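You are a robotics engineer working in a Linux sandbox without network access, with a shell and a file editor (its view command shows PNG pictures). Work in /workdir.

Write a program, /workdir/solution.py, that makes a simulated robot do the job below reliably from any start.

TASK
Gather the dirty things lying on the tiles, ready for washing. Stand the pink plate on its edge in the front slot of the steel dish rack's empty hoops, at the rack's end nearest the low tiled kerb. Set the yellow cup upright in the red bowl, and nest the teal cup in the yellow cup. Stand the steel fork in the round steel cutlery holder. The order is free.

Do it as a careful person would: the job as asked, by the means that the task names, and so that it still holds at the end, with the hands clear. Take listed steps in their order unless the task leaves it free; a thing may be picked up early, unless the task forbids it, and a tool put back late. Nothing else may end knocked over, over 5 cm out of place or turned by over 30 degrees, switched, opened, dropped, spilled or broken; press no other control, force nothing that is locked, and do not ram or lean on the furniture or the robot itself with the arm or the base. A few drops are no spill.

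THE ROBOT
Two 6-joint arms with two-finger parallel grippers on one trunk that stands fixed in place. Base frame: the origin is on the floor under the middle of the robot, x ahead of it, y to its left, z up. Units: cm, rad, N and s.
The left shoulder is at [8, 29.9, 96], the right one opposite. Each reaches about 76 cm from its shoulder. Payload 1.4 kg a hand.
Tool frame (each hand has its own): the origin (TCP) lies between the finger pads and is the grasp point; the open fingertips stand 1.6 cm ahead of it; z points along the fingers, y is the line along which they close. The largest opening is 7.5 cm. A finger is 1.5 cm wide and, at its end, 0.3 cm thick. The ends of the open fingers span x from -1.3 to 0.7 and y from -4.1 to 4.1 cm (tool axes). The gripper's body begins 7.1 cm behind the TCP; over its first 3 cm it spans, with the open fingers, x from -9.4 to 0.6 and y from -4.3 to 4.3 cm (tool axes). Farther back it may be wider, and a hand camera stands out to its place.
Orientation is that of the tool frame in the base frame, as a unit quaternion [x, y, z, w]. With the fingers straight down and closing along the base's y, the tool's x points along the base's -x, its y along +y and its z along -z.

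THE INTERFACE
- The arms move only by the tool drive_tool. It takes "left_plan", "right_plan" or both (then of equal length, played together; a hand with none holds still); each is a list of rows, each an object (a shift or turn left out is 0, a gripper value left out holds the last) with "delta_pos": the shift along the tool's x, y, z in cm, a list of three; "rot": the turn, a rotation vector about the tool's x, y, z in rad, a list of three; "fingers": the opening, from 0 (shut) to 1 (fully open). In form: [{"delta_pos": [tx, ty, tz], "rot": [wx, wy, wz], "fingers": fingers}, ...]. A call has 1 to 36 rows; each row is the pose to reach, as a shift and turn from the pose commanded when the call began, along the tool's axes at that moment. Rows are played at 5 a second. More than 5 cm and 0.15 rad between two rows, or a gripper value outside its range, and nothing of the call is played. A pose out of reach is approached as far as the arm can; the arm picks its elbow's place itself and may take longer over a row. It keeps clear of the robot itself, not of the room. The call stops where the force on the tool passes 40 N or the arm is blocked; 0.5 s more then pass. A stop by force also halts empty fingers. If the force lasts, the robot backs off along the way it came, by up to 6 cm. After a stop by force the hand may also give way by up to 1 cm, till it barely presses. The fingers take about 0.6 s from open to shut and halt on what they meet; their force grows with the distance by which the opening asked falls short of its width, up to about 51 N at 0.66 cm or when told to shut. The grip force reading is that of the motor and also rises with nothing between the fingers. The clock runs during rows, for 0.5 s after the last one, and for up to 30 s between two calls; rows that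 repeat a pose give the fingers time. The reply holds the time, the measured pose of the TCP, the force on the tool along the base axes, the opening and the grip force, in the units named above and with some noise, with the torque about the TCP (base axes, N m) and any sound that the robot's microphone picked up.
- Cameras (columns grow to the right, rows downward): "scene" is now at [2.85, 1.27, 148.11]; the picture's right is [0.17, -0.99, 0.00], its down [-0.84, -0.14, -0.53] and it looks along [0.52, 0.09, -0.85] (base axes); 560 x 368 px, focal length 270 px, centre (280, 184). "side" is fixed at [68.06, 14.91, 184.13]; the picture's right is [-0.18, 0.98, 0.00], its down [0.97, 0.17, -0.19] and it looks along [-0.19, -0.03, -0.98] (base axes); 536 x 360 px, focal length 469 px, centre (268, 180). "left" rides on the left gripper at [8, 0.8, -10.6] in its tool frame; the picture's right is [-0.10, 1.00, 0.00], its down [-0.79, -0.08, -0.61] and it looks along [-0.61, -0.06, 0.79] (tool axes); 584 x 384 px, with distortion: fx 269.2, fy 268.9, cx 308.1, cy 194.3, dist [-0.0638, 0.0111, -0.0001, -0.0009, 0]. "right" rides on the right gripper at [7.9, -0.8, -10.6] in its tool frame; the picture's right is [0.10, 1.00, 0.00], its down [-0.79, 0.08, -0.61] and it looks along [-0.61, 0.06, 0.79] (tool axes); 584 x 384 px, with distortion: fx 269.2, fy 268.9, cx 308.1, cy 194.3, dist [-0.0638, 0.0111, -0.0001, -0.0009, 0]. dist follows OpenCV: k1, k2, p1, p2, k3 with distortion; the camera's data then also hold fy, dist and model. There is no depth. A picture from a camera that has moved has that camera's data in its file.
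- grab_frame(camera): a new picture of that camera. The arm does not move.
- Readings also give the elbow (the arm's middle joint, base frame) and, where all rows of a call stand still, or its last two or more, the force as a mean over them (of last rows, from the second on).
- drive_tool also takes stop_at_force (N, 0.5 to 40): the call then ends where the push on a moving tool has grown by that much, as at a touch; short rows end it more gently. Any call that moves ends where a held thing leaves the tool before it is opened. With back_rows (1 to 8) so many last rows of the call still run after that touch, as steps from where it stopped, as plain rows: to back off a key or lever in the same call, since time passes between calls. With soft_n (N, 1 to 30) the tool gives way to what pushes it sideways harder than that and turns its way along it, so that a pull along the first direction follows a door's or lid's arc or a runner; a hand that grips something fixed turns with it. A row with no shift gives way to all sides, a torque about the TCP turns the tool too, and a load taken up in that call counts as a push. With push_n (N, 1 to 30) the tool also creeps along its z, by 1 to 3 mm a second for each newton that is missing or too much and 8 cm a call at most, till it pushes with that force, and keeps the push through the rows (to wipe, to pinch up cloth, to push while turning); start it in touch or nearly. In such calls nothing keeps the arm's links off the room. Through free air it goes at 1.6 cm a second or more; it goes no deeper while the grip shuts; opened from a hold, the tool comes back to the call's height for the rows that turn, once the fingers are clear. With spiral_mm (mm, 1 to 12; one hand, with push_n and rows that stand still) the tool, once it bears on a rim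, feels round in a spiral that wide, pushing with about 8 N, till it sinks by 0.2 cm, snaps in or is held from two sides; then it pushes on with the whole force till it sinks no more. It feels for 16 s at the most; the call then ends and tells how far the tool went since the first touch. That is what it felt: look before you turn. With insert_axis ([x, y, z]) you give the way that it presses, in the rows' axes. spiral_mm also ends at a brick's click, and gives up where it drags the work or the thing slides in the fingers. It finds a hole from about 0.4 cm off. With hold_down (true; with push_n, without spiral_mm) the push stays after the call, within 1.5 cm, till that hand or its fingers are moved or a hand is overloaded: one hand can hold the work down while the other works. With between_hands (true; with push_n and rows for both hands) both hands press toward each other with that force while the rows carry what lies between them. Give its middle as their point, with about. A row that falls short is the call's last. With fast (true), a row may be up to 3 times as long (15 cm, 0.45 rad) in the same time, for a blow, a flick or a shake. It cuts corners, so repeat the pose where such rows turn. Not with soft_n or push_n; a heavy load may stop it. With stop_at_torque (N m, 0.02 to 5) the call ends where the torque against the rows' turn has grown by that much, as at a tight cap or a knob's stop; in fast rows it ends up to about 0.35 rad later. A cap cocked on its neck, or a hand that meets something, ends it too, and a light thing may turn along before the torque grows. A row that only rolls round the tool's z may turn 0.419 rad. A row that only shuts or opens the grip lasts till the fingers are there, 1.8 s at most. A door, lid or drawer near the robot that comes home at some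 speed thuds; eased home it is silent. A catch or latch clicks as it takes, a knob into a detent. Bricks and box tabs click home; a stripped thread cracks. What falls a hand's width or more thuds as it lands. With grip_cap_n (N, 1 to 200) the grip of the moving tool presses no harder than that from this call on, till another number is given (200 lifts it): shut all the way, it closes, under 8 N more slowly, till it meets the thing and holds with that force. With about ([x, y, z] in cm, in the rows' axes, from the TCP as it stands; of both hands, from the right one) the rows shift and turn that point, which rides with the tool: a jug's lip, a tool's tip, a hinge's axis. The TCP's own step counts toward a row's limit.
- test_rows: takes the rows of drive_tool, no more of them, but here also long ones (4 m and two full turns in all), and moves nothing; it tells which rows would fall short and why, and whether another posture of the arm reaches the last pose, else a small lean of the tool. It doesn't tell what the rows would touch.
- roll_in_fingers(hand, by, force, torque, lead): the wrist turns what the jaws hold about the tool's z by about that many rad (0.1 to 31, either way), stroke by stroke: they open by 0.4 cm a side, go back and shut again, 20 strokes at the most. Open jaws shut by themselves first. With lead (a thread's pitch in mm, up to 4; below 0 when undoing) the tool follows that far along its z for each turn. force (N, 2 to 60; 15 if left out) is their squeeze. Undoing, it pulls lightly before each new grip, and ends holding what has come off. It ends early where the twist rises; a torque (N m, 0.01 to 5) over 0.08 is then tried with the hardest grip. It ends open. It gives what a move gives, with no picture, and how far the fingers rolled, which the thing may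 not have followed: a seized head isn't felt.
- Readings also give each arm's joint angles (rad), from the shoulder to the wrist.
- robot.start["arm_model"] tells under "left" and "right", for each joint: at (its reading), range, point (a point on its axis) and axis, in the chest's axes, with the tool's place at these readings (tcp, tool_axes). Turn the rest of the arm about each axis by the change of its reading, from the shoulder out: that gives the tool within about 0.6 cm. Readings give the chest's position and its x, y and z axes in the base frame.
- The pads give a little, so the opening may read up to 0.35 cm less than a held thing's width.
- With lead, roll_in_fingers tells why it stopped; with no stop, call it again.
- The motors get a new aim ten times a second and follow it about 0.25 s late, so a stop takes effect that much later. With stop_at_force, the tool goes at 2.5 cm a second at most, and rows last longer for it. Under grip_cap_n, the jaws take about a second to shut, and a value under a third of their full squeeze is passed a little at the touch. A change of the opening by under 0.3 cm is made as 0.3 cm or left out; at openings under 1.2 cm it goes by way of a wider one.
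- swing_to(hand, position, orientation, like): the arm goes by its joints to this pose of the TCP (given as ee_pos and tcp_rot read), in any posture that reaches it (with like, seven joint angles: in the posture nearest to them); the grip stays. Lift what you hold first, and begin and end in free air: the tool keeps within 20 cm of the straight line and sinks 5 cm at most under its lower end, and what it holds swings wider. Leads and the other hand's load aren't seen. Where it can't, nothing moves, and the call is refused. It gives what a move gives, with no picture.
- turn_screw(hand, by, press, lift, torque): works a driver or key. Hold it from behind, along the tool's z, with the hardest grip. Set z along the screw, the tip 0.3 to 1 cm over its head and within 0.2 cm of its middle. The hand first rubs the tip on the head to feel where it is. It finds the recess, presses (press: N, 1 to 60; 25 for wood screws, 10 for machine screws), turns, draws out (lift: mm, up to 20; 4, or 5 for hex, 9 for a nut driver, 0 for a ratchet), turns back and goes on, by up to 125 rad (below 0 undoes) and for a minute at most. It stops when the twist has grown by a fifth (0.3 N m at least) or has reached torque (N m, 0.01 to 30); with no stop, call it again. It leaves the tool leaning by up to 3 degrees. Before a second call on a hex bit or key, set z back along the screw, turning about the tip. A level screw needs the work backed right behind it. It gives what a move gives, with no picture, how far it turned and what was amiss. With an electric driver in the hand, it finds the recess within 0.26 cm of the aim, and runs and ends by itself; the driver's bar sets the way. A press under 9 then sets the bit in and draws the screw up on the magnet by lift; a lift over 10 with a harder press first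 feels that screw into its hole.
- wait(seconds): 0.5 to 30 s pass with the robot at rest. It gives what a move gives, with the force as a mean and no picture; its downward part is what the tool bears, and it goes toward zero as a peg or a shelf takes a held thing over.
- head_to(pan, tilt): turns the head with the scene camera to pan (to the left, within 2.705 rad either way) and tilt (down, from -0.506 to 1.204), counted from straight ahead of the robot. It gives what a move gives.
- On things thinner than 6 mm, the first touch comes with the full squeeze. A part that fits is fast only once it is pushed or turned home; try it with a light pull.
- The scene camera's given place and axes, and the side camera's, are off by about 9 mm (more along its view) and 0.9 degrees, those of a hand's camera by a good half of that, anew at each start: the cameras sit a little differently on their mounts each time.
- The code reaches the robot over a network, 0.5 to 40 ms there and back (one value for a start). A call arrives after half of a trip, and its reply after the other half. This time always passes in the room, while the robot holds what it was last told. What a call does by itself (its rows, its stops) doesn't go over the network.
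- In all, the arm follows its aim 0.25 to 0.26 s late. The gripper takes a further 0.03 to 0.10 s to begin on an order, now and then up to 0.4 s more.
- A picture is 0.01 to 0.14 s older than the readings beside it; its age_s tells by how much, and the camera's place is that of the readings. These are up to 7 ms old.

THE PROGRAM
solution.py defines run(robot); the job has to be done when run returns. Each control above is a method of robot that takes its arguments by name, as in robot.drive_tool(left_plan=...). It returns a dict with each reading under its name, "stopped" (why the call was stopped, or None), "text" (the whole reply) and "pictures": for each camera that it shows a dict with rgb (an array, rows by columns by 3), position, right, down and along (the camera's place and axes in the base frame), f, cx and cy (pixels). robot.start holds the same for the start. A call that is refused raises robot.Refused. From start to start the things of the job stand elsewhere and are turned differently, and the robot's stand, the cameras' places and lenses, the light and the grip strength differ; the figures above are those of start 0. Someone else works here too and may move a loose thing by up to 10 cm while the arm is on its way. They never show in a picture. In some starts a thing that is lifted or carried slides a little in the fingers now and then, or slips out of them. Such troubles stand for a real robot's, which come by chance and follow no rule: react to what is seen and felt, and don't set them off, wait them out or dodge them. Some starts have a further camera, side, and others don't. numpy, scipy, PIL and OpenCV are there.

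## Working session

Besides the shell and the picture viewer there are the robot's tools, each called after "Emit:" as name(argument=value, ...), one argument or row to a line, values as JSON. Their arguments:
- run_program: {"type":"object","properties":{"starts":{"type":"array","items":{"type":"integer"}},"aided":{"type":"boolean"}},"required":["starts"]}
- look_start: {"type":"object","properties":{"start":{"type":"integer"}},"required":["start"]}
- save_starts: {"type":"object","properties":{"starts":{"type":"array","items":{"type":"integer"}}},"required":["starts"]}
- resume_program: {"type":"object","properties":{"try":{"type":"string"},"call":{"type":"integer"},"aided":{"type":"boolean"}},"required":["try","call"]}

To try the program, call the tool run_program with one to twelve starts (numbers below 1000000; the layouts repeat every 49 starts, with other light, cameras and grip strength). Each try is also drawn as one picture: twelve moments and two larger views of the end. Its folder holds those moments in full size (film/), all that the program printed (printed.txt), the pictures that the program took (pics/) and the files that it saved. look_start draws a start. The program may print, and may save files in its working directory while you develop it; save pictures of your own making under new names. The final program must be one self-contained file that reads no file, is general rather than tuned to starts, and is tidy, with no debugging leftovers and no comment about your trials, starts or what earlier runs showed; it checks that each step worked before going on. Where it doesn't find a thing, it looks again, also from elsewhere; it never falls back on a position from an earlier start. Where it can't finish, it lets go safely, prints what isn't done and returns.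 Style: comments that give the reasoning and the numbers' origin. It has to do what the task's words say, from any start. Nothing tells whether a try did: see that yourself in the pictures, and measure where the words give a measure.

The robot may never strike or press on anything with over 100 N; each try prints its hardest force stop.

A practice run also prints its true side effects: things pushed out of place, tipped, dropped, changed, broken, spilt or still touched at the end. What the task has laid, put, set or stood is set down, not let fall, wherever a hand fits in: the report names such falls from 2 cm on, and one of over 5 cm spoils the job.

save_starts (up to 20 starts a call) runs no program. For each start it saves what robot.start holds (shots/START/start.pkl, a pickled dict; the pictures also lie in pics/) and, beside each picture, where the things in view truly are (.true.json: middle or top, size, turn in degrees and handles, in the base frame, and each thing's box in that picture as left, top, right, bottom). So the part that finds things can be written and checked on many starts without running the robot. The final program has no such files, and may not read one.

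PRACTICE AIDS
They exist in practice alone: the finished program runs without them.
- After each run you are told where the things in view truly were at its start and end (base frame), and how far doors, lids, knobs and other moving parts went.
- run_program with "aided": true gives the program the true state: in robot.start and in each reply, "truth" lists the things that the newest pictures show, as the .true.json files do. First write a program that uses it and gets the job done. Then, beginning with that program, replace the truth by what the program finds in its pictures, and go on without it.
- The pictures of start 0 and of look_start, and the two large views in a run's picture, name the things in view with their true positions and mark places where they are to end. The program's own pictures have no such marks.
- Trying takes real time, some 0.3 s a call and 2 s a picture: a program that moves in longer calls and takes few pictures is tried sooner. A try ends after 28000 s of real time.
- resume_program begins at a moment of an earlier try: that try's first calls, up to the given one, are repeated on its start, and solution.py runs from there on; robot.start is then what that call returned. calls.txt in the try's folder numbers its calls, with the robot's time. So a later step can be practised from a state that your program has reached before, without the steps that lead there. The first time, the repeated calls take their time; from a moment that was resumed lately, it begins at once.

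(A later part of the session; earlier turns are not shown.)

```bash
cd /workdir; cat src/p3_things.py src/p3b_steel.py
```

```text
# --------------------------------------------------------------------------------------------
# The loose things. A thing's frame has its origin in the middle of its underside, z up.
# --------------------------------------------------------------------------------------------
class Thing:
    """Points on its outside, spheres that fill it, and its pose in the room if that is known."""

    def __init__(self, name, points, spheres=None):
        self.name, self.points, self.spheres = name, points, spheres
        self.pose = None


class Round(Thing):
    """A round thing, given by rings (radius, height) and, if it has one, by its colour."""

    def __init__(self, name, rings, hues=None, saturation=None, spheres=None):
        super().__init__(name, np.vstack([circle(radius, z) for radius, z in rings]), spheres)
        self.hues, self.saturation = hues, saturation
        self.radius, self.height = np.max(rings, 0)
        self.middle = np.array([0, 0, self.height / 2])

    def coloured(self, view):
        """Its colour's pixels. The limit is half its usual saturation, so edges come out true."""
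        hue, saturation, value = view.hsv
        mask = (((hue - self.hues[0]) % 360 < self.hues[1] - self.hues[0])
                & (saturation > self.saturation) & (value > 35)).astype(np.uint8)
        return cv2.morphologyEx(mask, cv2.MORPH_OPEN, cv2.getStructuringElement(cv2.MORPH_CROSS, (3, 3)))


def convex_mask(view, points):
    mask = np.zeros(view.grey.shape, np.uint8)
    pixels = view.project(points)
    pixels = pixels[pixels[:, 0] != -999]
    if len(pixels) > 2:
        cv2.fillConvexPoly(mask, cv2.convexHull(np.round(pixels).astype(np.int32)), 1)
    return mask


def hand_mask(view, tool, gap):
    """The pixels of a hand picture that the fingers and their slide take up."""
    finger = np.vstack([FINGER_OUTLINE, (0.5, 0, -7), (-9, 0, -7)]) + (0, gap / 2, 0)
    slide = np.array(list(itertools.product((-9.4, 0.7), (-5, 5), (-6.9, -9))))
    parts = [convex_mask(view, carry(tool, part)) for part in (finger, finger * (1, -1, 1), slide)]
    return cv2.dilate(np.max(parts, 0), np.ones((5, 5))) > 0


# How far a pose may be off (shift and turn): on a level surface, or free in the air.
SLIDING = np.array([3.0, 3.0, 0, 0, 0, 0.5])
LOOSE = np.array([2.0, 2.0, 2.0, 0.4, 0.4, 0.4])


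def outline(view, thing, pose, count=90):
    """Evenly spaced points on a thing's outline, in its frame, and 1 cm outward there in pixels."""
    pixels = view.project(carry(pose, thing.points))
    ahead = np.flatnonzero(pixels[:, 0] != -999)
    if len(ahead) < 12:
        return None
    corners = thing.points[ahead[cv2.convexHull(pixels[ahead].astype(np.float32), returnPoints=False)[:, 0]]]
    corners = np.vstack([corners, corners[:1]])
    run = np.r_[0, np.cumsum(np.linalg.norm(np.diff(corners, axis=0), axis=1))]
    points = np.column_stack([np.interp(np.arange(count) * run[-1] / count, run, c) for c in corners.T])
    pixels = view.project(carry(pose, points))
    way = np.roll(pixels, -1, 0) - np.roll(pixels, 1, 0) + 1e-9
    scale = view.focal[0] / np.maximum(carry(inverse(view.pose) @ pose, points)[:, 2], 1)
    return points, way[:, ::-1] * (1, -1) * (scale / np.linalg.norm(way, axis=1))[:, None]


def colour_edges(colour, pixels, outward, reach):
    """How far (cm) outside each pixel the colour ends, NaN if not within reach; and where it goes on."""
    steps = np.linspace(-reach, reach, 41)
    across = lookup(colour, pixels + steps[:, None, None] * outward) - 0.5
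    falling = (across[:-1] > 0) & (across[1:] <= 0)
    last, each = 39 - falling[::-1].argmax(0), np.arange(len(pixels))
    inner, outer = across[last, each], across[last + 1, each]
    drop = np.where(falling.any(0), inner - outer, np.nan)
    return steps[last] + inner / drop * reach / 20, across[-1] > 0


def fit_outline(views, thing, pose, spread):
    """Moves a pose until the thing's outline lies on the edge of its colour in all views.

    Stretches that are hidden, or that touch something of the same colour, drop out.
    Returns the pose and the share of the outline that fits, summed over the views.
    """
    colours = [cv2.GaussianBlur(thing.coloured(view).astype(np.float32), (0, 0), 0.7) for view in views]
    x = np.zeros(6)

    def seen(view, points, x):
        return view.project(carry(nudge(pose, thing.middle, x * spread), points))

    for reach in (3.0, 3.0, 2.0, 2.0, 1.2, 1.2, 0.7, 0.7, 0.7):
        information, pull, share = np.eye(6), -x, 0.0
        for view, colour in zip(views, colours):
            found = outline(view, thing, nudge(pose, thing.middle, x * spread))
            if found is None:
                continue
            points, outward = found
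            scale = np.linalg.norm(outward, axis=1)
            miss, beyond = colour_edges(colour, seen(view, points, x), outward, reach)
            share += np.mean(np.abs(miss) < 0.12 + 1 / scale) - 0.5 * beyond.mean()
            # An edge inside the outline may be that of something in front, so it counts for less.
            weight = np.nan_to_num(1 / (1 + (miss / (np.where(miss < 0, 0.25, 0.5) * reach)) ** 2) ** 2)
            slope = jacobian(lambda x: (seen(view, points, x) * outward).sum(1) / scale ** 2, x)
            weighted = slope.T * weight / 0.3 ** 2
            information, pull = information + weighted @ slope, pull + weighted @ np.nan_to_num(miss)
        x = x + np.linalg.solve(information, pull)
    return nudge(pose, thing.middle, x * spread), share


def on_counter(point):
    """The stretch of counter in front of the rack, where the job's things can be."""
    return COUNTER_EDGE - 3 < point[0] < -9 and -52 < point[1] < 36


def colour_spots(views, thing, height=None):
    """Places over the tiles where a patch of the thing's colour shows, the largest first."""
    patches = []
    for view in views:
        _, _, stats, middles = cv2.connectedComponentsWithStats(thing.coloured(view))
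        for area, middle in zip(stats[1:, cv2.CC_STAT_AREA], middles[1:]):
            spot = view.on_level(middle, TILES + (height or 0.6 * thing.height))[0]
            size = area * (np.linalg.norm(spot - view.pose[:3, 3]) / view.focal[0]) ** 2
            if size > 3 and on_counter(spot):
                patches.append((size, *spot[:2]))
    spots = []
    for _, *spot in sorted(patches, reverse=True):
        if all(math.dist(spot, other) > 4 for other in spots):
            spots.append(spot)
    return spots[:3]


def best_fit(views, thing, poses, spread):
    return max((fit_outline(views, thing, pose, spread) for pose in poses),
               key=lambda fit: fit[1], default=(None, 0.0))


def tumbled(views, thing):
    """Poses to start from for a thing that may have fallen any way round, also onto something."""
    ways = [(0, 0), (180, 0)] + [(tilt, yaw) for tilt in (40, 85) for yaw in range(0, 360, 45)]
    return [shift(*spot, TILES + height) @ turn(2, yaw * DEG) @ turn(1, tilt * DEG) @ shift(*-thing.middle)
            for height in (3.5, 8) for spot in colour_spots(views, thing, height)[:2] for tilt, yaw in ways]


def on_tiles(thing, spot, yaw, tilt):
    """A round thing that touches the tiles, its middle over the spot and its axis tilted toward yaw."""
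    turned = turn(2, yaw) @ turn(1, tilt) @ shift(*-thing.middle)
    return shift(*spot, TILES - carry(turned, thing.points)[:, 2].min()) @ turned


def settled(thing, pose):
    """The pose nearest to this one in which the thing stands, lies or stands upside down on the tiles."""
    tilt = min((0, LYING, math.pi), key=lambda tilt: abs(math.cos(tilt) - pose[2, 2]))
    return on_tiles(thing, carry(pose, thing.middle)[:2], math.atan2(pose[1, 2], pose[0, 2]), tilt)


LYING = 80 * DEG                               # a lying cup's taper raises its axis by 10 degrees
CUP_RINGS = [(2.45, 0), (2.8, 1), (3.2, 3), (3.45, 5), (3.72, 8.05)]
BOWL_RINGS = [(3.7, 0), (5.2, 1), (6.0, 2), (6.7, 4), (7.9, 6.5)]
PLATE_RINGS = [(5.5, 0), (10.8, 3.3), (10.75, 3.45)]
HOLDER_RINGS = [(4.9, 0), (4.9, 6), (4.9, 9), (5.0, 11.5)]
CUP_SPHERES = np.array([(0, 0, 2.4, 2.9), (0, 0, 5.3, 3.7)])
PLATE_SPHERES = np.array([(*point, 1.5) for point in circle(9.3, 2.7, 16)]
                         + [(*point, 2.0) for point in circle(5.3, 1.7, 8)])


# Steel has no colour of its own, so the holder and the fork are found by their shapes.
HOLDER_RIM, HOLDER_TOP, HOLDER_FLOOR = 4.85, 86.5, 75.4


def search_holder(view):
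    """Finds the holder by its rim, a thin bright ring; returns its pose and a score up to 1.

    Only the edges' directions count, not their strength, so dim light does no harm.
    """
    cell = 0.2
    xs, ys = np.arange(COUNTER_EDGE - 3, -11, cell), np.arange(-57, 30, cell)
    points = grid(xs, ys, HOLDER_TOP)
    plan, sight = view.sample(view.grey, points), view.pose[:3, 3] - points
    plan[sight[..., 2] < 0.5 * np.linalg.norm(sight, axis=-1)] = np.nan      # too flat a view
    slope = np.nan_to_num(np.stack(np.gradient(cv2.GaussianBlur(plan, (5, 5), 0.8), cell), -1))
    strength = np.linalg.norm(slope, axis=-1) + 1e-6

    def moved(image, offset):
        move = np.array([[1, 0, -offset[1] / cell], [0, 1, -offset[0] / cell]])
        return cv2.warpAffine(image, move, image.shape[::-1])

    score = np.zeros(plan.shape)
    for way in circle(1, count=32)[:, :2]:
        rising = (slope @ way / strength) ** 15 * strength / (strength + 0.2)
        score += 2 * moved(rising, way * (HOLDER_RIM - 0.25))
        score -= np.minimum(moved(rising, way * (HOLDER_RIM + 0.25)), 0)
    i, j = np.unravel_index(score.argmax(), score.shape)
    return shift(xs[i], ys[j], TILES), score[i, j] / (3 * 32)


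# The fork's frame: origin on the tiles under its middle, x toward the tines.
FORK_X = (-9.7, -8.5, -5.0, -1.0, 1.0, 2.0, 3.0, 4.0, 5.0, 6.0, 7.5, 9.7)
FORK_HEIGHT = (0.35, 0.2, 0.5, 1.0, 1.15, 1.0, 0.75, 0.45, 0.2, 0.25, 0.6, 2.0)
FORK_WIDTH = (0.9, 1.0, 0.92, 0.55, 0.46, 0.95, 1.85, 2.45, 2.5, 2.42, 2.36, 2.22)


def fork_points(x, across=0.0, beyond=0.0):
    """Points at x along the fork; across runs from -1 to 1 between its edges, beyond adds cm."""
    x, across, beyond = np.broadcast_arrays(x, across, beyond)
    y = across * np.interp(x, FORK_X, FORK_WIDTH) / 2 + beyond
    return np.stack([x, y, np.interp(x, FORK_X, FORK_HEIGHT)], -1)


FORK_POINTS = fork_points(np.linspace(-9.7, 9.7, 40)[:, None], (-1, 1)).reshape(-1, 3)
FORK_SPHERES = np.array([(*point, 1.2) for point in fork_points(np.linspace(-8.7, 8.7, 9))])


def resting(roll):
    """The fork rolled about its length, and pitched so that its middle lies as low as it can."""
    poses = [turn(1, pitch * DEG) @ turn(0, roll) for pitch in np.arange(-8, 8, 0.25)]
    poses = [shift(z=0.2 - carry(pose, FORK_POINTS)[:, 2].min()) @ pose for pose in poses]
    return min(poses, key=lambda pose: pose[2, 3])


FORK_RESTS = [resting(roll * DEG) for roll in (0, 180, 99, -99)]     # face up, face down, on edge
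FORK_ODDS = (1, 0.93, 0.88, 0.88)              # weights for their scores: face up is by far the likeliest
FORK_CLUE = 0.25                               # stains that are no fork score up to 0.22


def level(pose):
    """The frame on the tiles under a fork, turned as it is."""
    return shift(*pose[:2, 3], TILES) @ turn(2, math.atan2(pose[1, 0], pose[0, 0]))


def way_up(pose):
    """Which of its rests a fork is in."""
    return inverse(level(pose)) @ pose


def slides(xs, ys, yaws):
    return np.array([shift(x, y) @ turn(2, yaw) for x, y, yaw in itertools.product(xs, ys, yaws)])


def rust(view):
    """How much each pixel looks like the brown stain on the tines, from 0 to 1."""
    red, green, blue = np.log(view.rgb.astype(np.float32) + 12).transpose(2, 0, 1)
    warm, yellow = red - green, green - blue
    grey = np.hypot(warm, yellow) < 0.2        # the camera's colour cast shows on grey things
    warm, yellow = warm - np.median(warm[grey]), yellow - np.median(yellow[grey])
    return np.clip((warm + yellow / 2 - 0.08) / 0.25, 0, 1) * (yellow > -0.03) * (yellow < 1.5 * warm + 0.05)


def fork_track(view, poses, stations):
    """Pixels of the fork's spine at these x, the steps from there to its edge, and 1 cm outward."""
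    points = np.stack([fork_points(stations), fork_points(stations, 1), fork_points(stations + 0.3)])
    points = np.einsum("pij,ksj->kpsi", poses[:, :3, :3], points) + poses[:, None, :3, 3]
    spine, edge, ahead = view.project(points)
    normal = (ahead - spine)[..., ::-1] * (1, -1)
    normal *= np.where(((edge - spine) * normal).sum(-1, keepdims=True) < 0, -1, 1)
    scale = view.focal[0] / np.linalg.norm(points[0] - view.pose[:3, 3], axis=-1, keepdims=True)
    return spine, edge - spine, normal * scale / (np.linalg.norm(normal, axis=-1, keepdims=True) + 1e-9)


def tine_score(view, stain, poses):
    """How much more stain there is on the tines of a fork at each pose than around them, up to 1."""
    spine, edge, outward = fork_track(view, poses, np.array([3.0, 5.0, 5.8, 6.6, 7.4, 8.2, 9.0, 10.7]))
    inside = np.nan_to_num([lookup(stain, spine + k * edge) for k in np.linspace(-0.8, 0.8, 6)]).mean(0)
    beside = np.nan_to_num([lookup(stain, spine + k * (edge + 0.5 * outward)) for k in (-1, 1)]).mean(0)
    return inside[:, 1:-1].mean(1) - 0.6 * beside[:, 1:-1].mean(1) - 0.4 * inside[:, [0, -1]].mean(1)


def handle_score(view, poses):
    """How clearly the handle shows at each pose, up to 1.

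    It mirrors its surroundings, so piece by piece each edge is a step up or down. A piece has to
    be longer than the tiles' dots, and a dark one must not be a tile joint or the counter's edge.
    """
    spine, edge, outward = fork_track(view, poses, np.arange(-9.3, 3.5, 0.4))
    steps = np.nan_to_num([lookup(view.grey, spine + k * 0.4 * edge)
                           - lookup(view.grey, spine + k * (edge + 0.35 * outward)) for k in (-1, 1)])
    steps = np.stack([steps[..., :-2], steps[..., 1:-1], steps[..., 2:]])
    behind = view.on_level(spine[:, 1:-1], TILES).reshape(*steps.shape[2:], 3)
    off_lines = np.min([np.abs(behind[..., axis] - place) for axis, place, _, _ in TILE_JOINTS]
                       + [behind[..., 0] - COUNTER_EDGE], 0) > 0.4
    contrast = np.maximum(np.maximum(steps.min(0), -steps.max(0) * off_lines), 0)
    return np.tanh(contrast.min(0) / 0.15).mean(1)


def best_fork(view, stain, poses):
    tines = tine_score(view, stain, poses)
    likely = np.argsort(tines)[-1500:]
    score = np.sqrt(np.maximum(tines[likely], 0)) * handle_score(view, poses[likely])
    return poses[likely[score.argmax()]], score.max()


def search_fork(view, others, rest):
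    """Tries every brown patch on the tiles, but on no other thing, as the tines of a fork resting so."""
    view = copy.copy(view)
    for thing in others:
        if thing.pose is not None:
            view.grey = np.where(convex_mask(view, carry(thing.pose, thing.points * 1.08)), np.nan, view.grey)
    size = 1 + 2 * round(0.3 * view.focal[0] / (view.pose[2, 3] - TILES))      # bridges the tines' gaps
    stain = cv2.morphologyEx(rust(view) * ~np.isnan(view.grey), cv2.MORPH_CLOSE, np.ones((size, size)))
    count, _, stats, middles = cv2.connectedComponentsWithStats((stain > 0.4).astype(np.uint8))
    five = np.arange(-2, 3)
    turns = slides([0], [0], np.arange(0, 360, 1.5) * DEG)[:, None] @ slides((-1, 0, 1), five / 4, [0])
    moves = slides(five / 5, five / 10, five / 80)
    fits, tines = [(None, 0.0)], carry(rest, fork_points(6.5))
    for k in range(1, count):
        spot = view.on_level(middles[k], TILES + tines[2])[0]
        sight = view.pose[:3, 3] - spot
        area = stats[k, cv2.CC_STAT_AREA] * sight @ sight / view.focal[0] ** 2
        # The kerb is brown too, and a flat view foreshortens the handle too much.
        if 0.5 < area < 40 and on_counter(spot + (3, 0, 0)) and spot[1] < 23 and unit(sight)[2] > 0.5:
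            poses = shift(*spot) @ turns @ shift(*-tines) @ rest
            pose, score = best_fork(view, stain, poses.reshape(-1, 4, 4))
            for _ in range(3):
                pose, score = best_fork(view, stain, level(pose) @ moves @ rest)
            fits.append((pose, score))
    return max(fits, key=lambda fit: fit[1])


def fork_edges(step):
    """Points on the fork's edges, moved along them by step: 70 on tines and ends, then the two sides."""
    slits = np.outer((1, -1), (0.17, 0.41, 0.76)).ravel()
    return np.vstack([*fork_points(np.linspace(5.3, 9.5, 10)[:, None] + step, slits),
                      fork_points(-9.9, np.linspace(-0.5, 0.5, 4) + step),
                      fork_points(5.0, np.array([-0.65, -0.5, -0.08, 0.08, 0.5, 0.65]) + step),
                      *fork_points(np.arange(-9.4, 9.6, 0.3)[:, None] + step, (-1, 1))])


def fit_fork(view, pose, rest):
    """Lays a fork that rests so, and is within 2.5 cm of the pose, on the edges in a hand picture.

    Returns its pose and a score: 0.3 to 0.7 for the fork, about 0.2 for bare tiles.
    """
    cell, eye, edges = 0.08, view.pose[:3, 3], np.array([fork_edges(0), fork_edges(0.05)])
    points = grid(*(np.arange(-14, 14, cell) + middle for middle in pose[:2, 3]), TILES + 0.7)
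    slopes = np.gradient(cv2.GaussianBlur(view.sample(view.grey, points), (5, 5), 0.8))
    # Squared as a complex number, a slope is the same whether the steel is brighter or darker.
    field = np.nan_to_num(slopes[0] + 1j * slopes[1]).T ** 2
    field = (np.dstack([field.real, field.imag]) / (np.abs(field)[..., None] + 0.04 ** 2)).astype(np.float32)

    def scores(field, places):
        poses = places @ rest
        rays = edges[:, None] @ poses[:, :3, :3].transpose(0, 2, 1) + poses[:, None, :3, 3] - eye
        at, ahead = (eye - points[0, 0] + rays * (points[0, 0, 2] - eye[2]) / rays[..., 2:])[..., :2] / cell
        ways = np.exp(2j * np.angle((ahead - at) @ (1, 1j)))
        _, aside, above = carry(inverse(poses[len(poses) // 2]), eye)
        ways[:, :70] *= above ** 2 / (aside ** 2 + above ** 2)       # from the side the tines coincide
        return -(np.nan_to_num(lookup(field, at)) @ (1, -1j) * ways).real.mean(1)

    places = level(pose) @ slides(np.linspace(-2.2, 2.2, 5), np.linspace(-2.4, 2.4, 25), np.linspace(-0.3, 0.3, 21))
    moves = slides(np.linspace(-0.75, 0.75, 11), np.linspace(-0.1, 0.1, 5), np.linspace(-0.014, 0.014, 5))
    fits = []
    for place in places[np.argsort(scores(cv2.GaussianBlur(field, (0, 0), 1.2), places))[-4:]]:
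        for _ in range(2):
            score = scores(field, place @ moves)
            place = place @ moves[score.argmax()]
        fits.append((place @ rest, score.max()))
    return max(fits, key=lambda fit: fit[1])
```

```bash
cd /workdir; cat src/p4_space.py src/p5_arm.py
```

```text
# --------------------------------------------------------------------------------------------
# Free space. The robot and its load are clouds of spheres (x, y, z, radius); the room is made
# of boxes and upright cylinders.
# --------------------------------------------------------------------------------------------
FIXED_BOXES = np.array([                       # x from, to; y from, to; z from, to
    (-200, 200, -200, 200, 0, TILES),          # the counter's level
    (37, 200, -200, 200, 0, 250),              # back wall
    (-200, 200, -200, -95, 0, 250),            # side wall
    (-60, 37, -95, -72, 0, 106),               # ledge along it
    (-60, 37, -95, -80, 0, 135),               # what stands on the ledge
    (-50, -39, -90, -64, 108, 123),            # tap with its lever
    (-31, 37, 24, 33, 0, 80),                  # kerb
    (-11.5, 30, -62, 9.5, 0, RAIL_TOP + 0.3),  # rack up to its rails
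    (-12, 0, -7, 13, 0, 78),                   # slab under the rack's foot
    (-21, -10, -35, -27, 0, 77.1),             # scouring sponge
    (2.4, 30, -9, 9, 0, 95),                   # hoops behind the slot
    (-3.6, -2.2, -6, 6, 0, 94.8),              # the first hoop, its top
    (-3.6, -2.2, -9, 9, 0, 92.5),              # and its flanks
    (-6, 30, -62, -9.5, 0, 104),               # dishes in the rack
    (28, 37, -64, 11, 0, 125),                 # the rack's tall back
    (-30, -12, -64, -55, 0, 98),               # handle of the wok turner
    (-55, -17, -70, -56, 84, 89)], float)      # the pot's handles
FIXED_CYLINDERS = [(-36, -63, 14.8, 88)]       # x, y, radius, top: the wash pot
# A pan's handle sticks out of the rack. A touch would upset the dishes on it, so it is made 6 mm thicker.
PAN_HANDLE = np.linspace((-16.4, -17.2, 92.8, 2.2), (-4, -23.8, 88, 2.2), 9)
OWN_BOXES = np.array([(-10, 16, -44, 44, 81.5, 89), (-12, 8, -8, 8, 0, 160)], float)   # shelf and mast

FINGER_SPHERES = np.array([                    # y counted outward from the pad
    (-0.15, 0.15, 1.15, 0.5), (-0.7, 0.3, -0.3, 1.0), (-0.6, 0.7, -2.5, 1.1), (-3.0, 0.3, -2.5, 1.0),
    (-0.8, 1.3, -5.0, 1.5), (-3.5, 0.8, -5.0, 1.5), (-6.0, 0.3, -5.0, 1.0),
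    (-1.0, 1.8, -7.5, 1.6), (-4.4, 1.5, -7.5, 1.8), (-7.8, 1.0, -7.5, 1.6)])
HAND_SPHERES = np.array(
    [(x, y, -8.8, 1.9) for x in (-7.7, -4.4, -1.1) for y in (-2.7, 0, 2.7)]        # the jaws' slide
    + [(-4.4, 0, -12.5, 3.6), (-4.4, 0, -16.6, 4.0)]                               # the motors
    + [(2.0, 0, -12.0, 1.8), (5.2, 0, -12.0, 1.8), (8.7, 0, -11.7, 2.8)])          # the camera
LINK_SPHERES = (
    np.array([(0, 0, 11, 4.5), (0, 0, 18, 5.0), (0, 0, 26, 6.5)]),                 # upper arm
    np.array([(-5, 0, 2, 6.0), (-6, 0, 9, 4.5), (-6, 0, 15, 4.2), (-6, 0, 20, 4.2), (-6, 0, 24.5, 4.5)]),
    np.array([(0, 0, 3.5, 4.0), (6, 0, 0, 4.0), (4.5, 0, 4.5, 3.5)]))              # wrist link


def hand_spheres(gap):
    finger = FINGER_SPHERES + (0, gap / 2, 0, 0)
    return np.vstack([finger, finger * (1, -1, 1, 1), HAND_SPHERES])


def carry_spheres(pose, spheres):
    return np.column_stack([carry(pose, spheres[:, :3]), spheres[:, 3]])


def box_gaps(spheres, boxes):
    beyond = np.maximum(boxes[:, 0::2] - spheres[:, None, :3], spheres[:, None, :3] - boxes[:, 1::2])
    outside = np.linalg.norm(np.maximum(beyond, 0), axis=2) + np.minimum(beyond.max(2), 0)
    return outside - spheres[:, 3:]


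def cylinder_gaps(spheres, cylinders):
    cylinders = np.asarray(cylinders, float)
    aside = np.linalg.norm(spheres[:, None, :2] - cylinders[:, :2], axis=2) - cylinders[:, 2]
    above = spheres[:, 2:3] - cylinders[:, 3]
    outside = np.hypot(np.maximum(aside, 0), np.maximum(above, 0))
    return outside + np.minimum(np.maximum(aside, above), 0) - spheres[:, 3:]


def sphere_gaps(spheres, others):
    return np.linalg.norm(spheres[:, None, :3] - others[:, :3], axis=2) - spheres[:, 3:] - others[:, 3]


# --------------------------------------------------------------------------------------------
# An arm: where it truly is, and how it gets elsewhere
# --------------------------------------------------------------------------------------------
# The readings are off by an offset at each joint (most at the wrist), by a shift of the arm's
# foot, by a small turn of the hand camera about the fingertips and by the shoulder's sag under
# the outstretched arm. Their usual sizes, from comparing hand pictures with readings:
ARM_ERRORS = np.r_[np.array([0.9, 0.9, 0.9, 2.7, 2.2, 2.7]) * DEG, 1.2, 1.0, 0.6, [0.3 * DEG] * 3, 0.6 * DEG]
USUAL_SAG = 1.4 * DEG
PICTURE_NOISE = np.diag([0.12] * 3 + [0.3 * DEG] * 3) ** 2     # what those errors leave unexplained
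LEAST_SLACK = 0.07                             # the robot itself keeps 0.05 rad off the joints' ends


def true_joints(q, errors):
    outreach = math.sin(q[1]) + 0.6 * math.sin(q[1] + q[2] - FOREARM_KINK) - 0.9   # the shoulder's load
    return q + errors[:6] + (0, (USUAL_SAG + errors[12]) * outreach, 0, 0, 0, 0)


class Arm:
    def __init__(self, place, name):
        self.place, self.name, self.side = place, name, 1 if name == "left" else -1
        self.errors, self.doubt = np.zeros(len(ARM_ERRORS)), np.diag(ARM_ERRORS ** 2)
        self.thing, self.held = None, None     # what the hand holds, and its pose in the tool frame
        view = View(place.reading["pictures"][name])
        self.stated_eye = inverse(forward(self.side, self.q)) @ view.pose
        self.eye, _ = fit_hand_camera(view.at(self.stated_eye), self.gap)

    @property
    def q(self):
        return np.delete(self.place.reading[self.name + "_joint angles"], 2)   # the third is fixed

    @property
    def gap(self):
        return self.place.reading[self.name + "_finger_gap"]

    @property
    def gripping(self):
        """Empty fingers shut to nothing, and fingers that have come loose press with nothing."""
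        return self.gap > 0.15 and self.place.reading[self.name + "_grasp_force"] > 5

    def tool(self, q=None, errors=None):
        """The tool's true pose in the room at the joint readings q."""
        q, errors = self.q if q is None else q, self.errors if errors is None else errors
        return self.place.base @ shift(*errors[6:9]) @ forward(self.side, true_joints(q, errors))

    def posture(self, tool):
        """The joint readings at which the tool truly has this pose; None if out of reach."""
        q = backward(self.side, inverse(self.place.base @ shift(*self.errors[6:9])) @ tool)
        return None if q is None else 2 * q - true_joints(q, self.errors)

    def camera(self, q):
        """The hand camera's pose, how it changes with the errors, and its covariance."""
        def pose(errors):
            return self.tool(q, errors) @ twist(np.r_[0, 0, 0, errors[9:12]]) @ self.eye

        back = inverse(pose(self.errors))
        slope = jacobian(lambda errors: untwist(back @ pose(errors)), self.errors)
        return inverse(back), slope, slope @ self.doubt @ slope.T + PICTURE_NOISE

    def look(self):
        """Takes a hand picture. Its tile joints place it, and correct the arm's errors as well."""
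        view = View(self.place.robot.grab_frame(camera=self.name)["pictures"][self.name])
        q = backward(self.side, view.pose @ inverse(self.stated_eye))
        pose, slope, prior = self.camera(self.q if q is None else q)
        view = view.at(pose)
        # Joints are only found within 3 cm, so try several starts while the wrist is still unsure.
        variances, ways = np.linalg.eigh(prior[3:, 3:])
        spans = [(0, -1.5, 1.5) if variance > DEG ** 2 else (0,) for variance in variances]
        spread = prior[:, 3:] @ ways / np.sqrt(variances)
        fits = [register(view, prior, spread @ span) for span in itertools.product(*spans)]
        x, posterior, agreeing = max(fits, key=lambda fit: fit[2])
        if agreeing >= 4 and x @ np.linalg.solve(prior, x) < 40:
            gain = self.doubt @ slope.T @ np.linalg.inv(prior)       # a Kalman filter's update
            self.errors = self.errors + gain @ x
            self.doubt = self.doubt - gain @ (prior - posterior) @ gain.T
            view = view.at(view.pose @ twist(x))
        view.grey[hand_mask(view, view.pose @ inverse(self.eye), self.gap)] = np.nan
        return view

    def unsureness(self, q, after=None):
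        """Standard deviation (cm) of the fingertips' place at q, now or after a look from a posture."""
        doubt = self.doubt
        if after is not None:
            _, slope, prior = self.camera(after)
            doubt = doubt - doubt @ slope.T @ np.linalg.solve(prior + PICTURE_NOISE, slope @ doubt)
        slope = jacobian(lambda errors: self.tool(q, errors)[:3, 3], self.errors)
        return math.sqrt(np.trace(slope @ doubt @ slope.T))

    # ---- free space ----

    def spheres(self, q=None, gap=None, loaded=True):
        """The hand's spheres with its load, and the links' spheres, in the room."""
        foot = self.place.base @ shift(*self.errors[6:9])
        *frames, tool = links(self.side, true_joints(self.q if q is None else q, self.errors))
        hand = hand_spheres(self.gap if gap is None else gap)
        if self.thing and loaded:
            hand = np.vstack([hand, carry_spheres(self.held, self.thing.spheres)])
        return (carry_spheres(foot @ tool, hand),
                np.vstack([carry_spheres(foot @ f, s) for f, s in zip(frames, LINK_SPHERES)]))

    def clearance(self, q, obstacles, gap=None, working=False):
        """The least distance to anything. At work the load is left out and the tips may touch the tiles."""
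        boxes, cylinders, others = obstacles
        hand, arm = self.spheres(q, gap, loaded=not working)
        both = np.vstack([hand, arm + (0, 0, 0, 0.7)])      # the looks place the hand better than the links
        to_boxes = box_gaps(both, boxes)
        fingers_to_tiles = to_boxes[:2 * len(FINGER_SPHERES), 0]
        fingers_to_tiles[fingers_to_tiles > -0.3] += 3 * working
        return min(to_boxes.min(), cylinder_gaps(both, cylinders).min(), sphere_gaps(both, others).min(),
                   box_gaps(carry_spheres(inverse(self.place.base), hand), OWN_BOXES).min(),
                   sphere_gaps(hand, arm[:4]).min() + 2)    # the arm's own shape is known better

    def steps(self, start, end, length=3.2):
        """Postures after start up to end, turning all joints evenly; a row allows 5 cm, 0.15 rad."""
        count = 1
        while True:
            path = [start + (end - start) * k / count for k in range(count + 1)]
            poses = [forward(self.side, q) for q in path]
            worst = max(max(d / length, a / (0.035 * length))
                        for d, a in map(apart, poses, poses[1:]))
            if worst <= 1:
                return path[1:]
            count = max(count + 1, math.ceil(count * worst))

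    def route(self, start, end, obstacles, gap=None):
        """The shortest free way between two postures on a map of others; None if there is none."""
        tight = [(self.tool(q)[:3, 3], self.clearance(q, obstacles, gap)) for q in (start, end)]

        def free(q):
            # 2.5 cm covers the soft arm's lag; near a tighter start or end, less has to do.
            at = self.tool(q)[:3, 3]
            return self.clearance(q, obstacles, gap) > min(
                2.5, *(room - 0.2 + 0.15 * np.linalg.norm(at - point) for point, room in tight))

        if all(map(free, self.steps(start, end))):
            return self.steps(start, end)
        line = [start + (end - start) * k for k in (0, 0.25, 0.5, 0.75, 1)]
        stops = [self.posture(shift(z=up) @ self.tool(q)) for q in line for up in (2, 4, 7, 11, 16, 22)]
        stops += [self.posture(self.tool(q) @ shift(z=-back)) for q in (start, end) for back in (3, 7)]
        random = np.random.default_rng(0)
        stops += [q + random.normal(size=6) * width for q in line for width in np.linspace(0.08, 0.7, 90)]
        stops = np.array([start, end] + [q for q in stops if slack(q) > LEAST_SLACK and free(q)])
        places = np.column_stack([[self.tool(q)[:3, 3] for q in stops], 15 * stops])
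        lengths = np.linalg.norm(places[:, None] - places, axis=2) + 1
        legs = {}                              # only the legs of a shortest way get checked
        while len(legs) < 1500:
            total, before = dijkstra(lengths, indices=0, return_predecessors=True)
            if total[1] == math.inf:
                break
            path, b = [], 1
            while b:
                a = before[b]
                if (a, b) not in legs:
                    leg = self.steps(stops[a], stops[b])
                    legs[a, b] = leg if all(map(free, leg[len(leg) // 2:] + leg[:len(leg) // 2])) else None
                if legs[a, b] is None:
                    lengths[a, b] = lengths[b, a] = math.inf
                    break
                path, b = legs[a, b] + path, a
            else:
                return path
        return None

    # ---- moving ----

    def drive(self, rows, **options):
        robot = self.place.robot
        try:
            self.place.reading = robot.drive_tool(**{self.name + "_plan": rows}, **options)
        except robot.Refused as refusal:
            raise Trouble(f"a move of the {self.name} arm was refused: {refusal}") from refusal

    def play(self, path, gap=None, **options):
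        """Drives through postures. Rows count from the last command, which is near the reading."""
        while path:
            here = inverse(forward(self.side, self.q))
            rows = []
            for q in path[:36]:
                six = untwist(here @ forward(self.side, q))
                if rows and np.linalg.norm(six[3:]) > 2.8:           # a rotation vector flips at pi
                    break
                rows.append({"delta_pos": six[:3].tolist(), "rot": six[3:].tolist()})
                if gap is not None:
                    rows[-1]["fingers"] = gap / FULL_GAP
            path = path[len(rows):]
            self.drive(rows, **options)
            if self.place.reading["stopped"]:
                raise Trouble(f"the {self.name} arm was stopped: {self.place.reading['stopped']}")
            if path:
                path = self.steps(self.q, path[0]) + path[1:]

    def fingers(self, gap, **options):
        self.drive([{"fingers": gap / FULL_GAP}] * 2, **options)

    def travel(self, goal, gap=None):
        """Goes through free space to a posture."""
        if goal is None:
            raise Trouble(f"the {self.name} arm cannot reach")
        path = self.route(self.q, goal, self.place.obstacles(self), max(self.gap, gap or 0))
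        if path is None:
            raise Trouble(f"the {self.name} arm has no free way")
        self.play(path, gap)

    def glide(self, goal, step=1.2, within=None):
        """Moves the tool straight to a pose.

        With within (cm) it goes on till the joints' friction is made up for, which is for free
        air only. Without, it is one move, and a touch presses with just 6 N for each cm too far.
        """
        for _ in range(4):
            distance, angle = apart(self.tool(), goal)
            count = max(1, math.ceil(max(distance / step, angle / (0.04 * step))))
            path = [self.posture(pose) for pose in between(self.tool(), goal, count)]
            if any(q is None for q in path):
                raise Trouble(f"the {self.name} arm cannot reach")
            self.play(path)
            distance, angle = apart(self.tool(), goal)
            if within is None or max(distance, 8 * angle) < within:
                return

    def lower(self, goal, press=0.3):
        """Comes down to a pose in which something rests; returns how far above it that ended."""
        for _ in range(2):
            self.glide(shift(z=-press) @ goal, step=0.8)
            above = self.tool()[2, 3] - goal[2, 3]
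            if not 0.3 < above < 1.6:          # only this much can be the joints' friction
                break
        return above
```

```bash
cd /workdir; cat src/p6_job.py
```

```text
# --------------------------------------------------------------------------------------------
# Knowing the place: where the things are, where they belong, and from where to see them
# --------------------------------------------------------------------------------------------
WORK_MIDDLE = np.array([-35.0, -12.0, TILES])
YELLOW_SEAT, TEAL_SEAT = 76.0, 80.5            # the bowl's floor; the taper stops a cup 4.5 cm higher
UNKNOWN_THINGS = (COUNTER_EDGE, -10, -52, 24, 0, HOLDER_TOP + 0.5)   # all of them fit under this box
LOOKOUTS = [(-48, -22), (-48, 8), (-28, 5), (-30, -30), (-48, -40), (-36, -12)]   # cover the tiles


def pointing(heading, pitch, roll=0.0):
    """A tool orientation: fingers down, raised by pitch toward the heading, then rolled."""
    return turn(2, heading) @ turn(1, -pitch) @ FINGERS_DOWN @ turn(2, roll)


def in_slot(x, lean, up=0.0, spin=0.0):
    """The plate on edge, hollow side to the front and leaning that way; spin turns it in itself.

    Its rim rests at x on the two rails, 7.9 cm to each side and thus 7.2 cm below its middle.
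    """
    return (shift(x, -0.3, RAIL_TOP - 0.1 + up) @ turn(1, -lean) @ shift(z=7.2)
            @ turn(1, -math.pi / 2) @ shift(z=-3.3) @ turn(2, spin))


class Workplace:
    def __init__(self, robot):
        self.robot, self.reading = robot, robot.start
        self.base = None                       # the robot's base in the room frame
        self.plate = Round("pink plate", PLATE_RINGS, (-55, -10), 0.24, PLATE_SPHERES)
        self.bowl = Round("red bowl", BOWL_RINGS, (-10, 22), 0.45)
        self.yellow = Round("yellow cup", CUP_RINGS, (26, 65), 0.42, CUP_SPHERES)
        self.teal = Round("teal cup", CUP_RINGS, (160, 205), 0.28, CUP_SPHERES)
        self.holder = Round("cutlery holder", HOLDER_RINGS)
        self.fork = Thing("fork", FORK_POINTS, FORK_SPHERES)
        self.dishes = [self.bowl, self.teal, self.yellow, self.plate]
        self.things = [*self.dishes, self.holder, self.fork]
        self.placed = set()                    # the things last seen where they belong
        self.doubtful = set()                  # those that may have fallen over
        self.dropped = set()                   # those that slipped and have not been taken up since
        self.fork_may_stand = False            # from when it is let go until it is seen on the tiles
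        self.searching = True                  # while so, something unseen may be anywhere
        self.arms = [Arm(self, "left"), Arm(self, "right")]

    def other(self, arm):
        return self.arms[arm is self.arms[0]]

    def obstacles(self, arm, ignore=(), hollow=()):
        """Boxes, cylinders and spheres to keep clear of; the hand may reach into hollow things."""
        boxes = np.vstack([FIXED_BOXES, UNKNOWN_THINGS]) if self.searching else FIXED_BOXES
        cylinders, spheres = list(FIXED_CYLINDERS), [PAN_HANDLE, *self.other(arm).spheres()]
        for thing in self.things:
            if thing.pose is None or thing in ignore or thing is arm.thing:
                continue
            points = carry(thing.pose, thing.points)
            if thing is self.holder and self.fork_may_stand:
                cylinders.append((*thing.pose[:2, 3], 9, 94))        # the handle may lean any way
            elif thing is self.fork:
                spheres.append(carry_spheres(thing.pose, thing.spheres))
            elif thing in hollow:
                spheres.append(np.column_stack([points, np.full(len(points), 0.2)]))
            else:
                middle = (points.min(0) + points.max(0))[:2] / 2
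                cylinders.append((*middle, np.linalg.norm(points[:, :2] - middle, axis=1).max(),
                                  points[:, 2].max()))
        return boxes, np.array(cylinders), np.vstack(spheres)

    # ---- the head camera ----

    def set_base(self, view, camera):
        """Takes the stand from a head picture; the counter is level, so only its turn counts."""
        stand = camera @ inverse(view.pose)
        x, y, _ = carry(inverse(stand), WORK_MIDDLE)
        self.base = shift(*WORK_MIDDLE[:2]) @ turn(2, math.atan2(stand[1, 0], stand[0, 0])) @ shift(-x, -y)
        self.scene_correction = inverse(self.base @ view.pose) @ camera

    def find_room(self):
        view = View(self.reading["pictures"]["scene"])
        pan = self.reading["head pan, tilt"][0]
        for aside in (0, 0.5, -0.5, None):
            camera, match = locate_room(view)
            if match > 0.12:                   # 0.15 with half of the hoops hidden, 0.3 with all
                self.set_base(view, camera)
                x, y, z = carry(inverse(self.base), WORK_MIDDLE + (8, 0, 0)) - (0, 0, 148)
                self.robot.head_to(pan=math.atan2(y, x), tilt=min(1.2, math.atan2(-z, math.hypot(x, y))))
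                return
            if aside is not None:
                self.robot.head_to(pan=pan + aside, tilt=0.8)
                view = View(self.robot.grab_frame(camera="scene")["pictures"]["scene"])
        raise Trouble("the dish rack is not in sight")

    def overview(self):
        view = View(self.robot.grab_frame(camera="scene")["pictures"]["scene"])
        view = view.at(self.base @ view.pose @ self.scene_correction)
        x, _, agreeing = register(view, np.diag([0.4] * 3 + [0.4 * DEG] * 3) ** 2)
        return view.at(view.pose @ twist(x)) if agreeing >= 8 else view

    # ---- the hand cameras ----

    def park(self, arm):
        """Folds an arm that is over the tiles out to its own side, as far as the room allows."""
        hand, _ = arm.spheres()
        if hand[:, 1].max() < -44 or hand[:, 1].min() > 40:
            return
        obstacles = self.obstacles(arm)
        postures = [np.array([-yaw * DEG, lean, 1.65 - lean, 1.45, math.pi / 2, 0])
                    for yaw in range(70, -21, -10) for lean in (-0.1, -0.3)]
        for goal in sorted(postures, key=lambda q: -min(arm.clearance(q, obstacles), 5))[:3]:
            try:
                if np.abs(arm.q - goal).max() > 0.1:
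                    arm.travel(goal)
                return
            except Trouble as trouble:
                print(f"parking: {trouble}")

    def viewpoints(self, arm, target):
        """Free postures from which the hand camera sees the target past the fingers, with costs."""
        obstacles, found = self.obstacles(arm), []
        x, y, _ = target - carry(self.base, (6, 30 * arm.side, 0))
        sight = arm.eye[:3, :3] @ unit((0, -0.3, 1))         # the picture's free upper half
        for distance, pitch, swing, roll in itertools.product(
                (28, 34, 42), (-15, 0, 15, 30, 45), (0, -35, 35), (0, -70, 70)):
            pose = (shift(*target) @ pointing(math.atan2(y, x) + swing * DEG, pitch * DEG, roll * DEG)
                    @ shift(*-(arm.eye[:3, 3] + distance * sight)))
            q = arm.posture(pose)
            if slack(q) > 0.15 and arm.clearance(q, obstacles) > 4.5:
                slant = math.acos(-(pose[:3, :3] @ sight)[2])
                line = np.linspace((*target, 0), (*(pose @ arm.eye)[:3, 3], 4), 15)
                hidden = box_gaps(carry_spheres(inverse(self.base), line), OWN_BOXES).min() < 0
                found.append((distance / 10 + 3 * slant + abs(swing) / 50 + abs(roll) / 80 + 3 * hidden, q))
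        return sorted(found, key=lambda f: f[0])

    def calibrate(self, arm, poses):
        """Shows the tile joints to the hand camera until the fingertips' place in these poses is known."""
        postures = [arm.posture(pose) for pose in poses]
        for target in ((-36, -12), (-32, -6), (-40, -22), (-36, -12), (-42, -6)):
            worst = max(postures, key=arm.unsureness)
            if arm.unsureness(worst) < 0.28:
                return
            choices = self.viewpoints(arm, np.array([*target, TILES]))[:40]
            if choices:
                arm.travel(min(choices, key=lambda c: arm.unsureness(worst, after=c[1]) + c[0] / 60)[1])
                arm.look()
        if max(map(arm.unsureness, postures)) > 0.7:
            raise Trouble(f"the {arm.name} hand camera finds no tile joints")

    def look_at(self, spot, earlier=()):
        """A picture of a spot by an empty hand, 30 degrees off the earlier ones; None if none gets there."""
        target = np.array([*spot, TILES + 3])

        def cost(choice):
            cost, arm, q = choice
            sight = unit((arm.tool(q) @ arm.eye)[:3, 3] - target)
            return cost + sum(12 * max(0, sight @ unit(view.pose[:3, 3] - target) - 0.85) for view in earlier)

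        choices = [(cost, arm, q) for arm in self.arms if arm.thing is None
                   for cost, q in self.viewpoints(arm, target)]
        for _, arm, q in sorted(choices, key=cost)[:3]:
            try:
                if self.other(arm).thing is None:
                    self.park(self.other(arm))
                self.calibrate(arm, [arm.tool(q)])
                arm.travel(q)
                return arm.look()
            except Trouble as trouble:
                print(f"looking: {trouble}")
        return None

    # ---- finding the things ----

    def goal(self, thing):
        """Where a round thing belongs, if it has such a place."""
        if thing is self.plate:
            return in_slot(-0.5, 0)
        if thing is not self.bowl and self.bowl.pose is not None:
            return shift(*self.bowl.pose[:2, 3], YELLOW_SEAT if thing is self.yellow else TEAL_SEAT)
        return None

    def in_place(self, thing, pose):
        """Whether this pose is the thing's goal. The plate may lean by 20 degrees on a hoop."""
        goal = self.goal(thing)
        if goal is None or pose is None:
            return False
        off = np.abs(carry(pose, thing.middle) - carry(goal, thing.middle))
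        tilt = math.acos(min(1, pose[:3, 2] @ goal[:3, 2]))
        return np.all(off < (2.8, 2.8, 2.2)) and tilt < (32 if thing is self.plate else 14) * DEG

    def fork_clue(self, views):
        """Where the stained tines suggest the fork, and how strongly; views that agree add up."""
        last = FORK_RESTS[0] if self.fork.pose is None else way_up(self.fork.pose)
        best = (None, 0.0)
        for rest, likelihood in zip(FORK_RESTS, FORK_ODDS) if len(views) > 1 else [(last, 1)]:
            fits = [fit for fit in (search_fork(view, self.things[:-1], rest) for view in views) if fit[1] > 0]
            for pose, _ in sorted(fits, key=lambda fit: -fit[1]):
                support = sum(score for other, score in fits if np.all(np.less(apart(pose, other), (2, 0.15))))
                if likelihood * support > best[1]:
                    best = (pose, likelihood * support)
        return best

    def see_fork(self, views):
        """Only the edges in a hand picture tell which way up a fork lies that may have fallen."""
        pose, support = self.fork_clue(views)
        if pose is None or len(views) == 1:
            return pose if support > FORK_CLUE and self.fork not in self.doubtful else None
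        choices = [(likelihood, [fit_fork(view, pose, rest) for view in views[1:]])
                   for rest, likelihood in zip(FORK_RESTS, FORK_ODDS)]
        _, fits = max(choices, key=lambda choice: sum((choice[0] * score) ** 4 for _, score in choice[1]))
        close, score = max(fits, key=lambda fit: fit[1])
        if score > (0.33 if support > FORK_CLUE else 0.42):
            return close
        return pose if support > FORK_CLUE and len(views) > 3 else None

    def see(self, views, thing):
        """The thing's pose if the views show it clearly enough, else None."""
        if thing is self.holder:
            pose, score = max(map(search_holder, views), key=lambda fit: fit[1])
            return pose if score > 0.33 else None                    # it scores 0.4 or more, others 0.28
        if thing is self.fork:
            return self.see_fork(views)
        goal = self.goal(thing)
        if thing is self.yellow and self.teal in self.placed:
            return goal                        # mostly hidden, but nothing else holds the teal cup there
        # One outline fits a standing thing as well as a lying or a raised one, so one view will
        # only do for a thing that is untouched or still where it was.
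        at_goal, was_there = LOOSE if thing is self.plate else SLIDING / 2, self.in_place(thing, thing.pose)
        if thing.pose is not None and thing not in self.doubtful:
            start, spread = (goal, at_goal) if was_there else (thing.pose, SLIDING / 2)
            for view in views:
                pose, share = fit_outline([view], thing, start, spread)
                if share > 0.5 and self.in_place(thing, pose) == was_there:
                    return pose
        spots = colour_spots(views, thing)
        fits = [best_fit(views, thing, [shift(*spot, TILES) for spot in spots], SLIDING)]
        if len(views) == 1:
            return fits[0][0] if thing.pose is None and thing not in self.doubtful and fits[0][1] > 0.45 else None
        if goal is not None:
            fits.append(fit_outline(views, thing, goal, at_goal))
        if thing.pose is not None or thing in self.doubtful:
            pose, share = best_fit(views, thing, tumbled(views, thing), LOOSE)
            if pose is not None:               # with more freedom it always fits a little better
                fits += [(pose, share / 1.15), fit_outline(views, thing, settled(thing, pose), SLIDING)]
        pose, share = max(fits, key=lambda fit: fit[1])
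        return pose if share > (1.05 if thing in self.doubtful else 0.6) else None

    def hints(self, views, thing):
        """Spots where something like the thing shows, too faintly to be sure."""
        if thing is self.fork:
            pose, support = self.fork_clue(views)
            return [carry(pose, fork_points(3.0))[:2]] if support > FORK_CLUE / 2 else []
        return colour_spots(views, thing) if thing in self.dishes else []

    def search(self, views, thing):
        """Adds hand pictures until a thing is seen: where it seems to show, where it was, all over."""
        pose = self.see(views[:1], thing)
        if pose is None and len(views) > 1:
            pose = self.see(views, thing)
        spots, looks = ([] if thing.pose is None else [thing.pose[:2, 3]]) + LOOKOUTS, 0
        while pose is None and spots:
            hints = self.hints(views, thing) if looks % 4 < 3 else []
            view, looks = self.look_at(hints[0] if hints else spots.pop(0), views), looks + 1
            if view is not None:
                views.append(view)
                pose = self.see(views, thing)
        return pose

    def survey(self):
        """Finds all things anew: with the head, and what that leaves open with the hands."""
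        self.searching = True
        for arm in self.arms:
            self.park(arm)
        views = [self.overview()]
        for thing in self.things:
            if thing is self.fork and thing in self.placed:
                continue
            thing.pose = self.search(views, thing)
            if thing.pose is None:
                self.doubtful.add(thing)
            else:
                self.doubtful.discard(thing)
            self.placed.discard(thing)
            if thing in self.dishes and self.in_place(thing, thing.pose):
                self.placed.add(thing)
        self.fork_may_stand &= self.fork.pose is None or self.fork in self.placed
        for arm in self.arms:
            self.park(arm)
        self.searching = False
```

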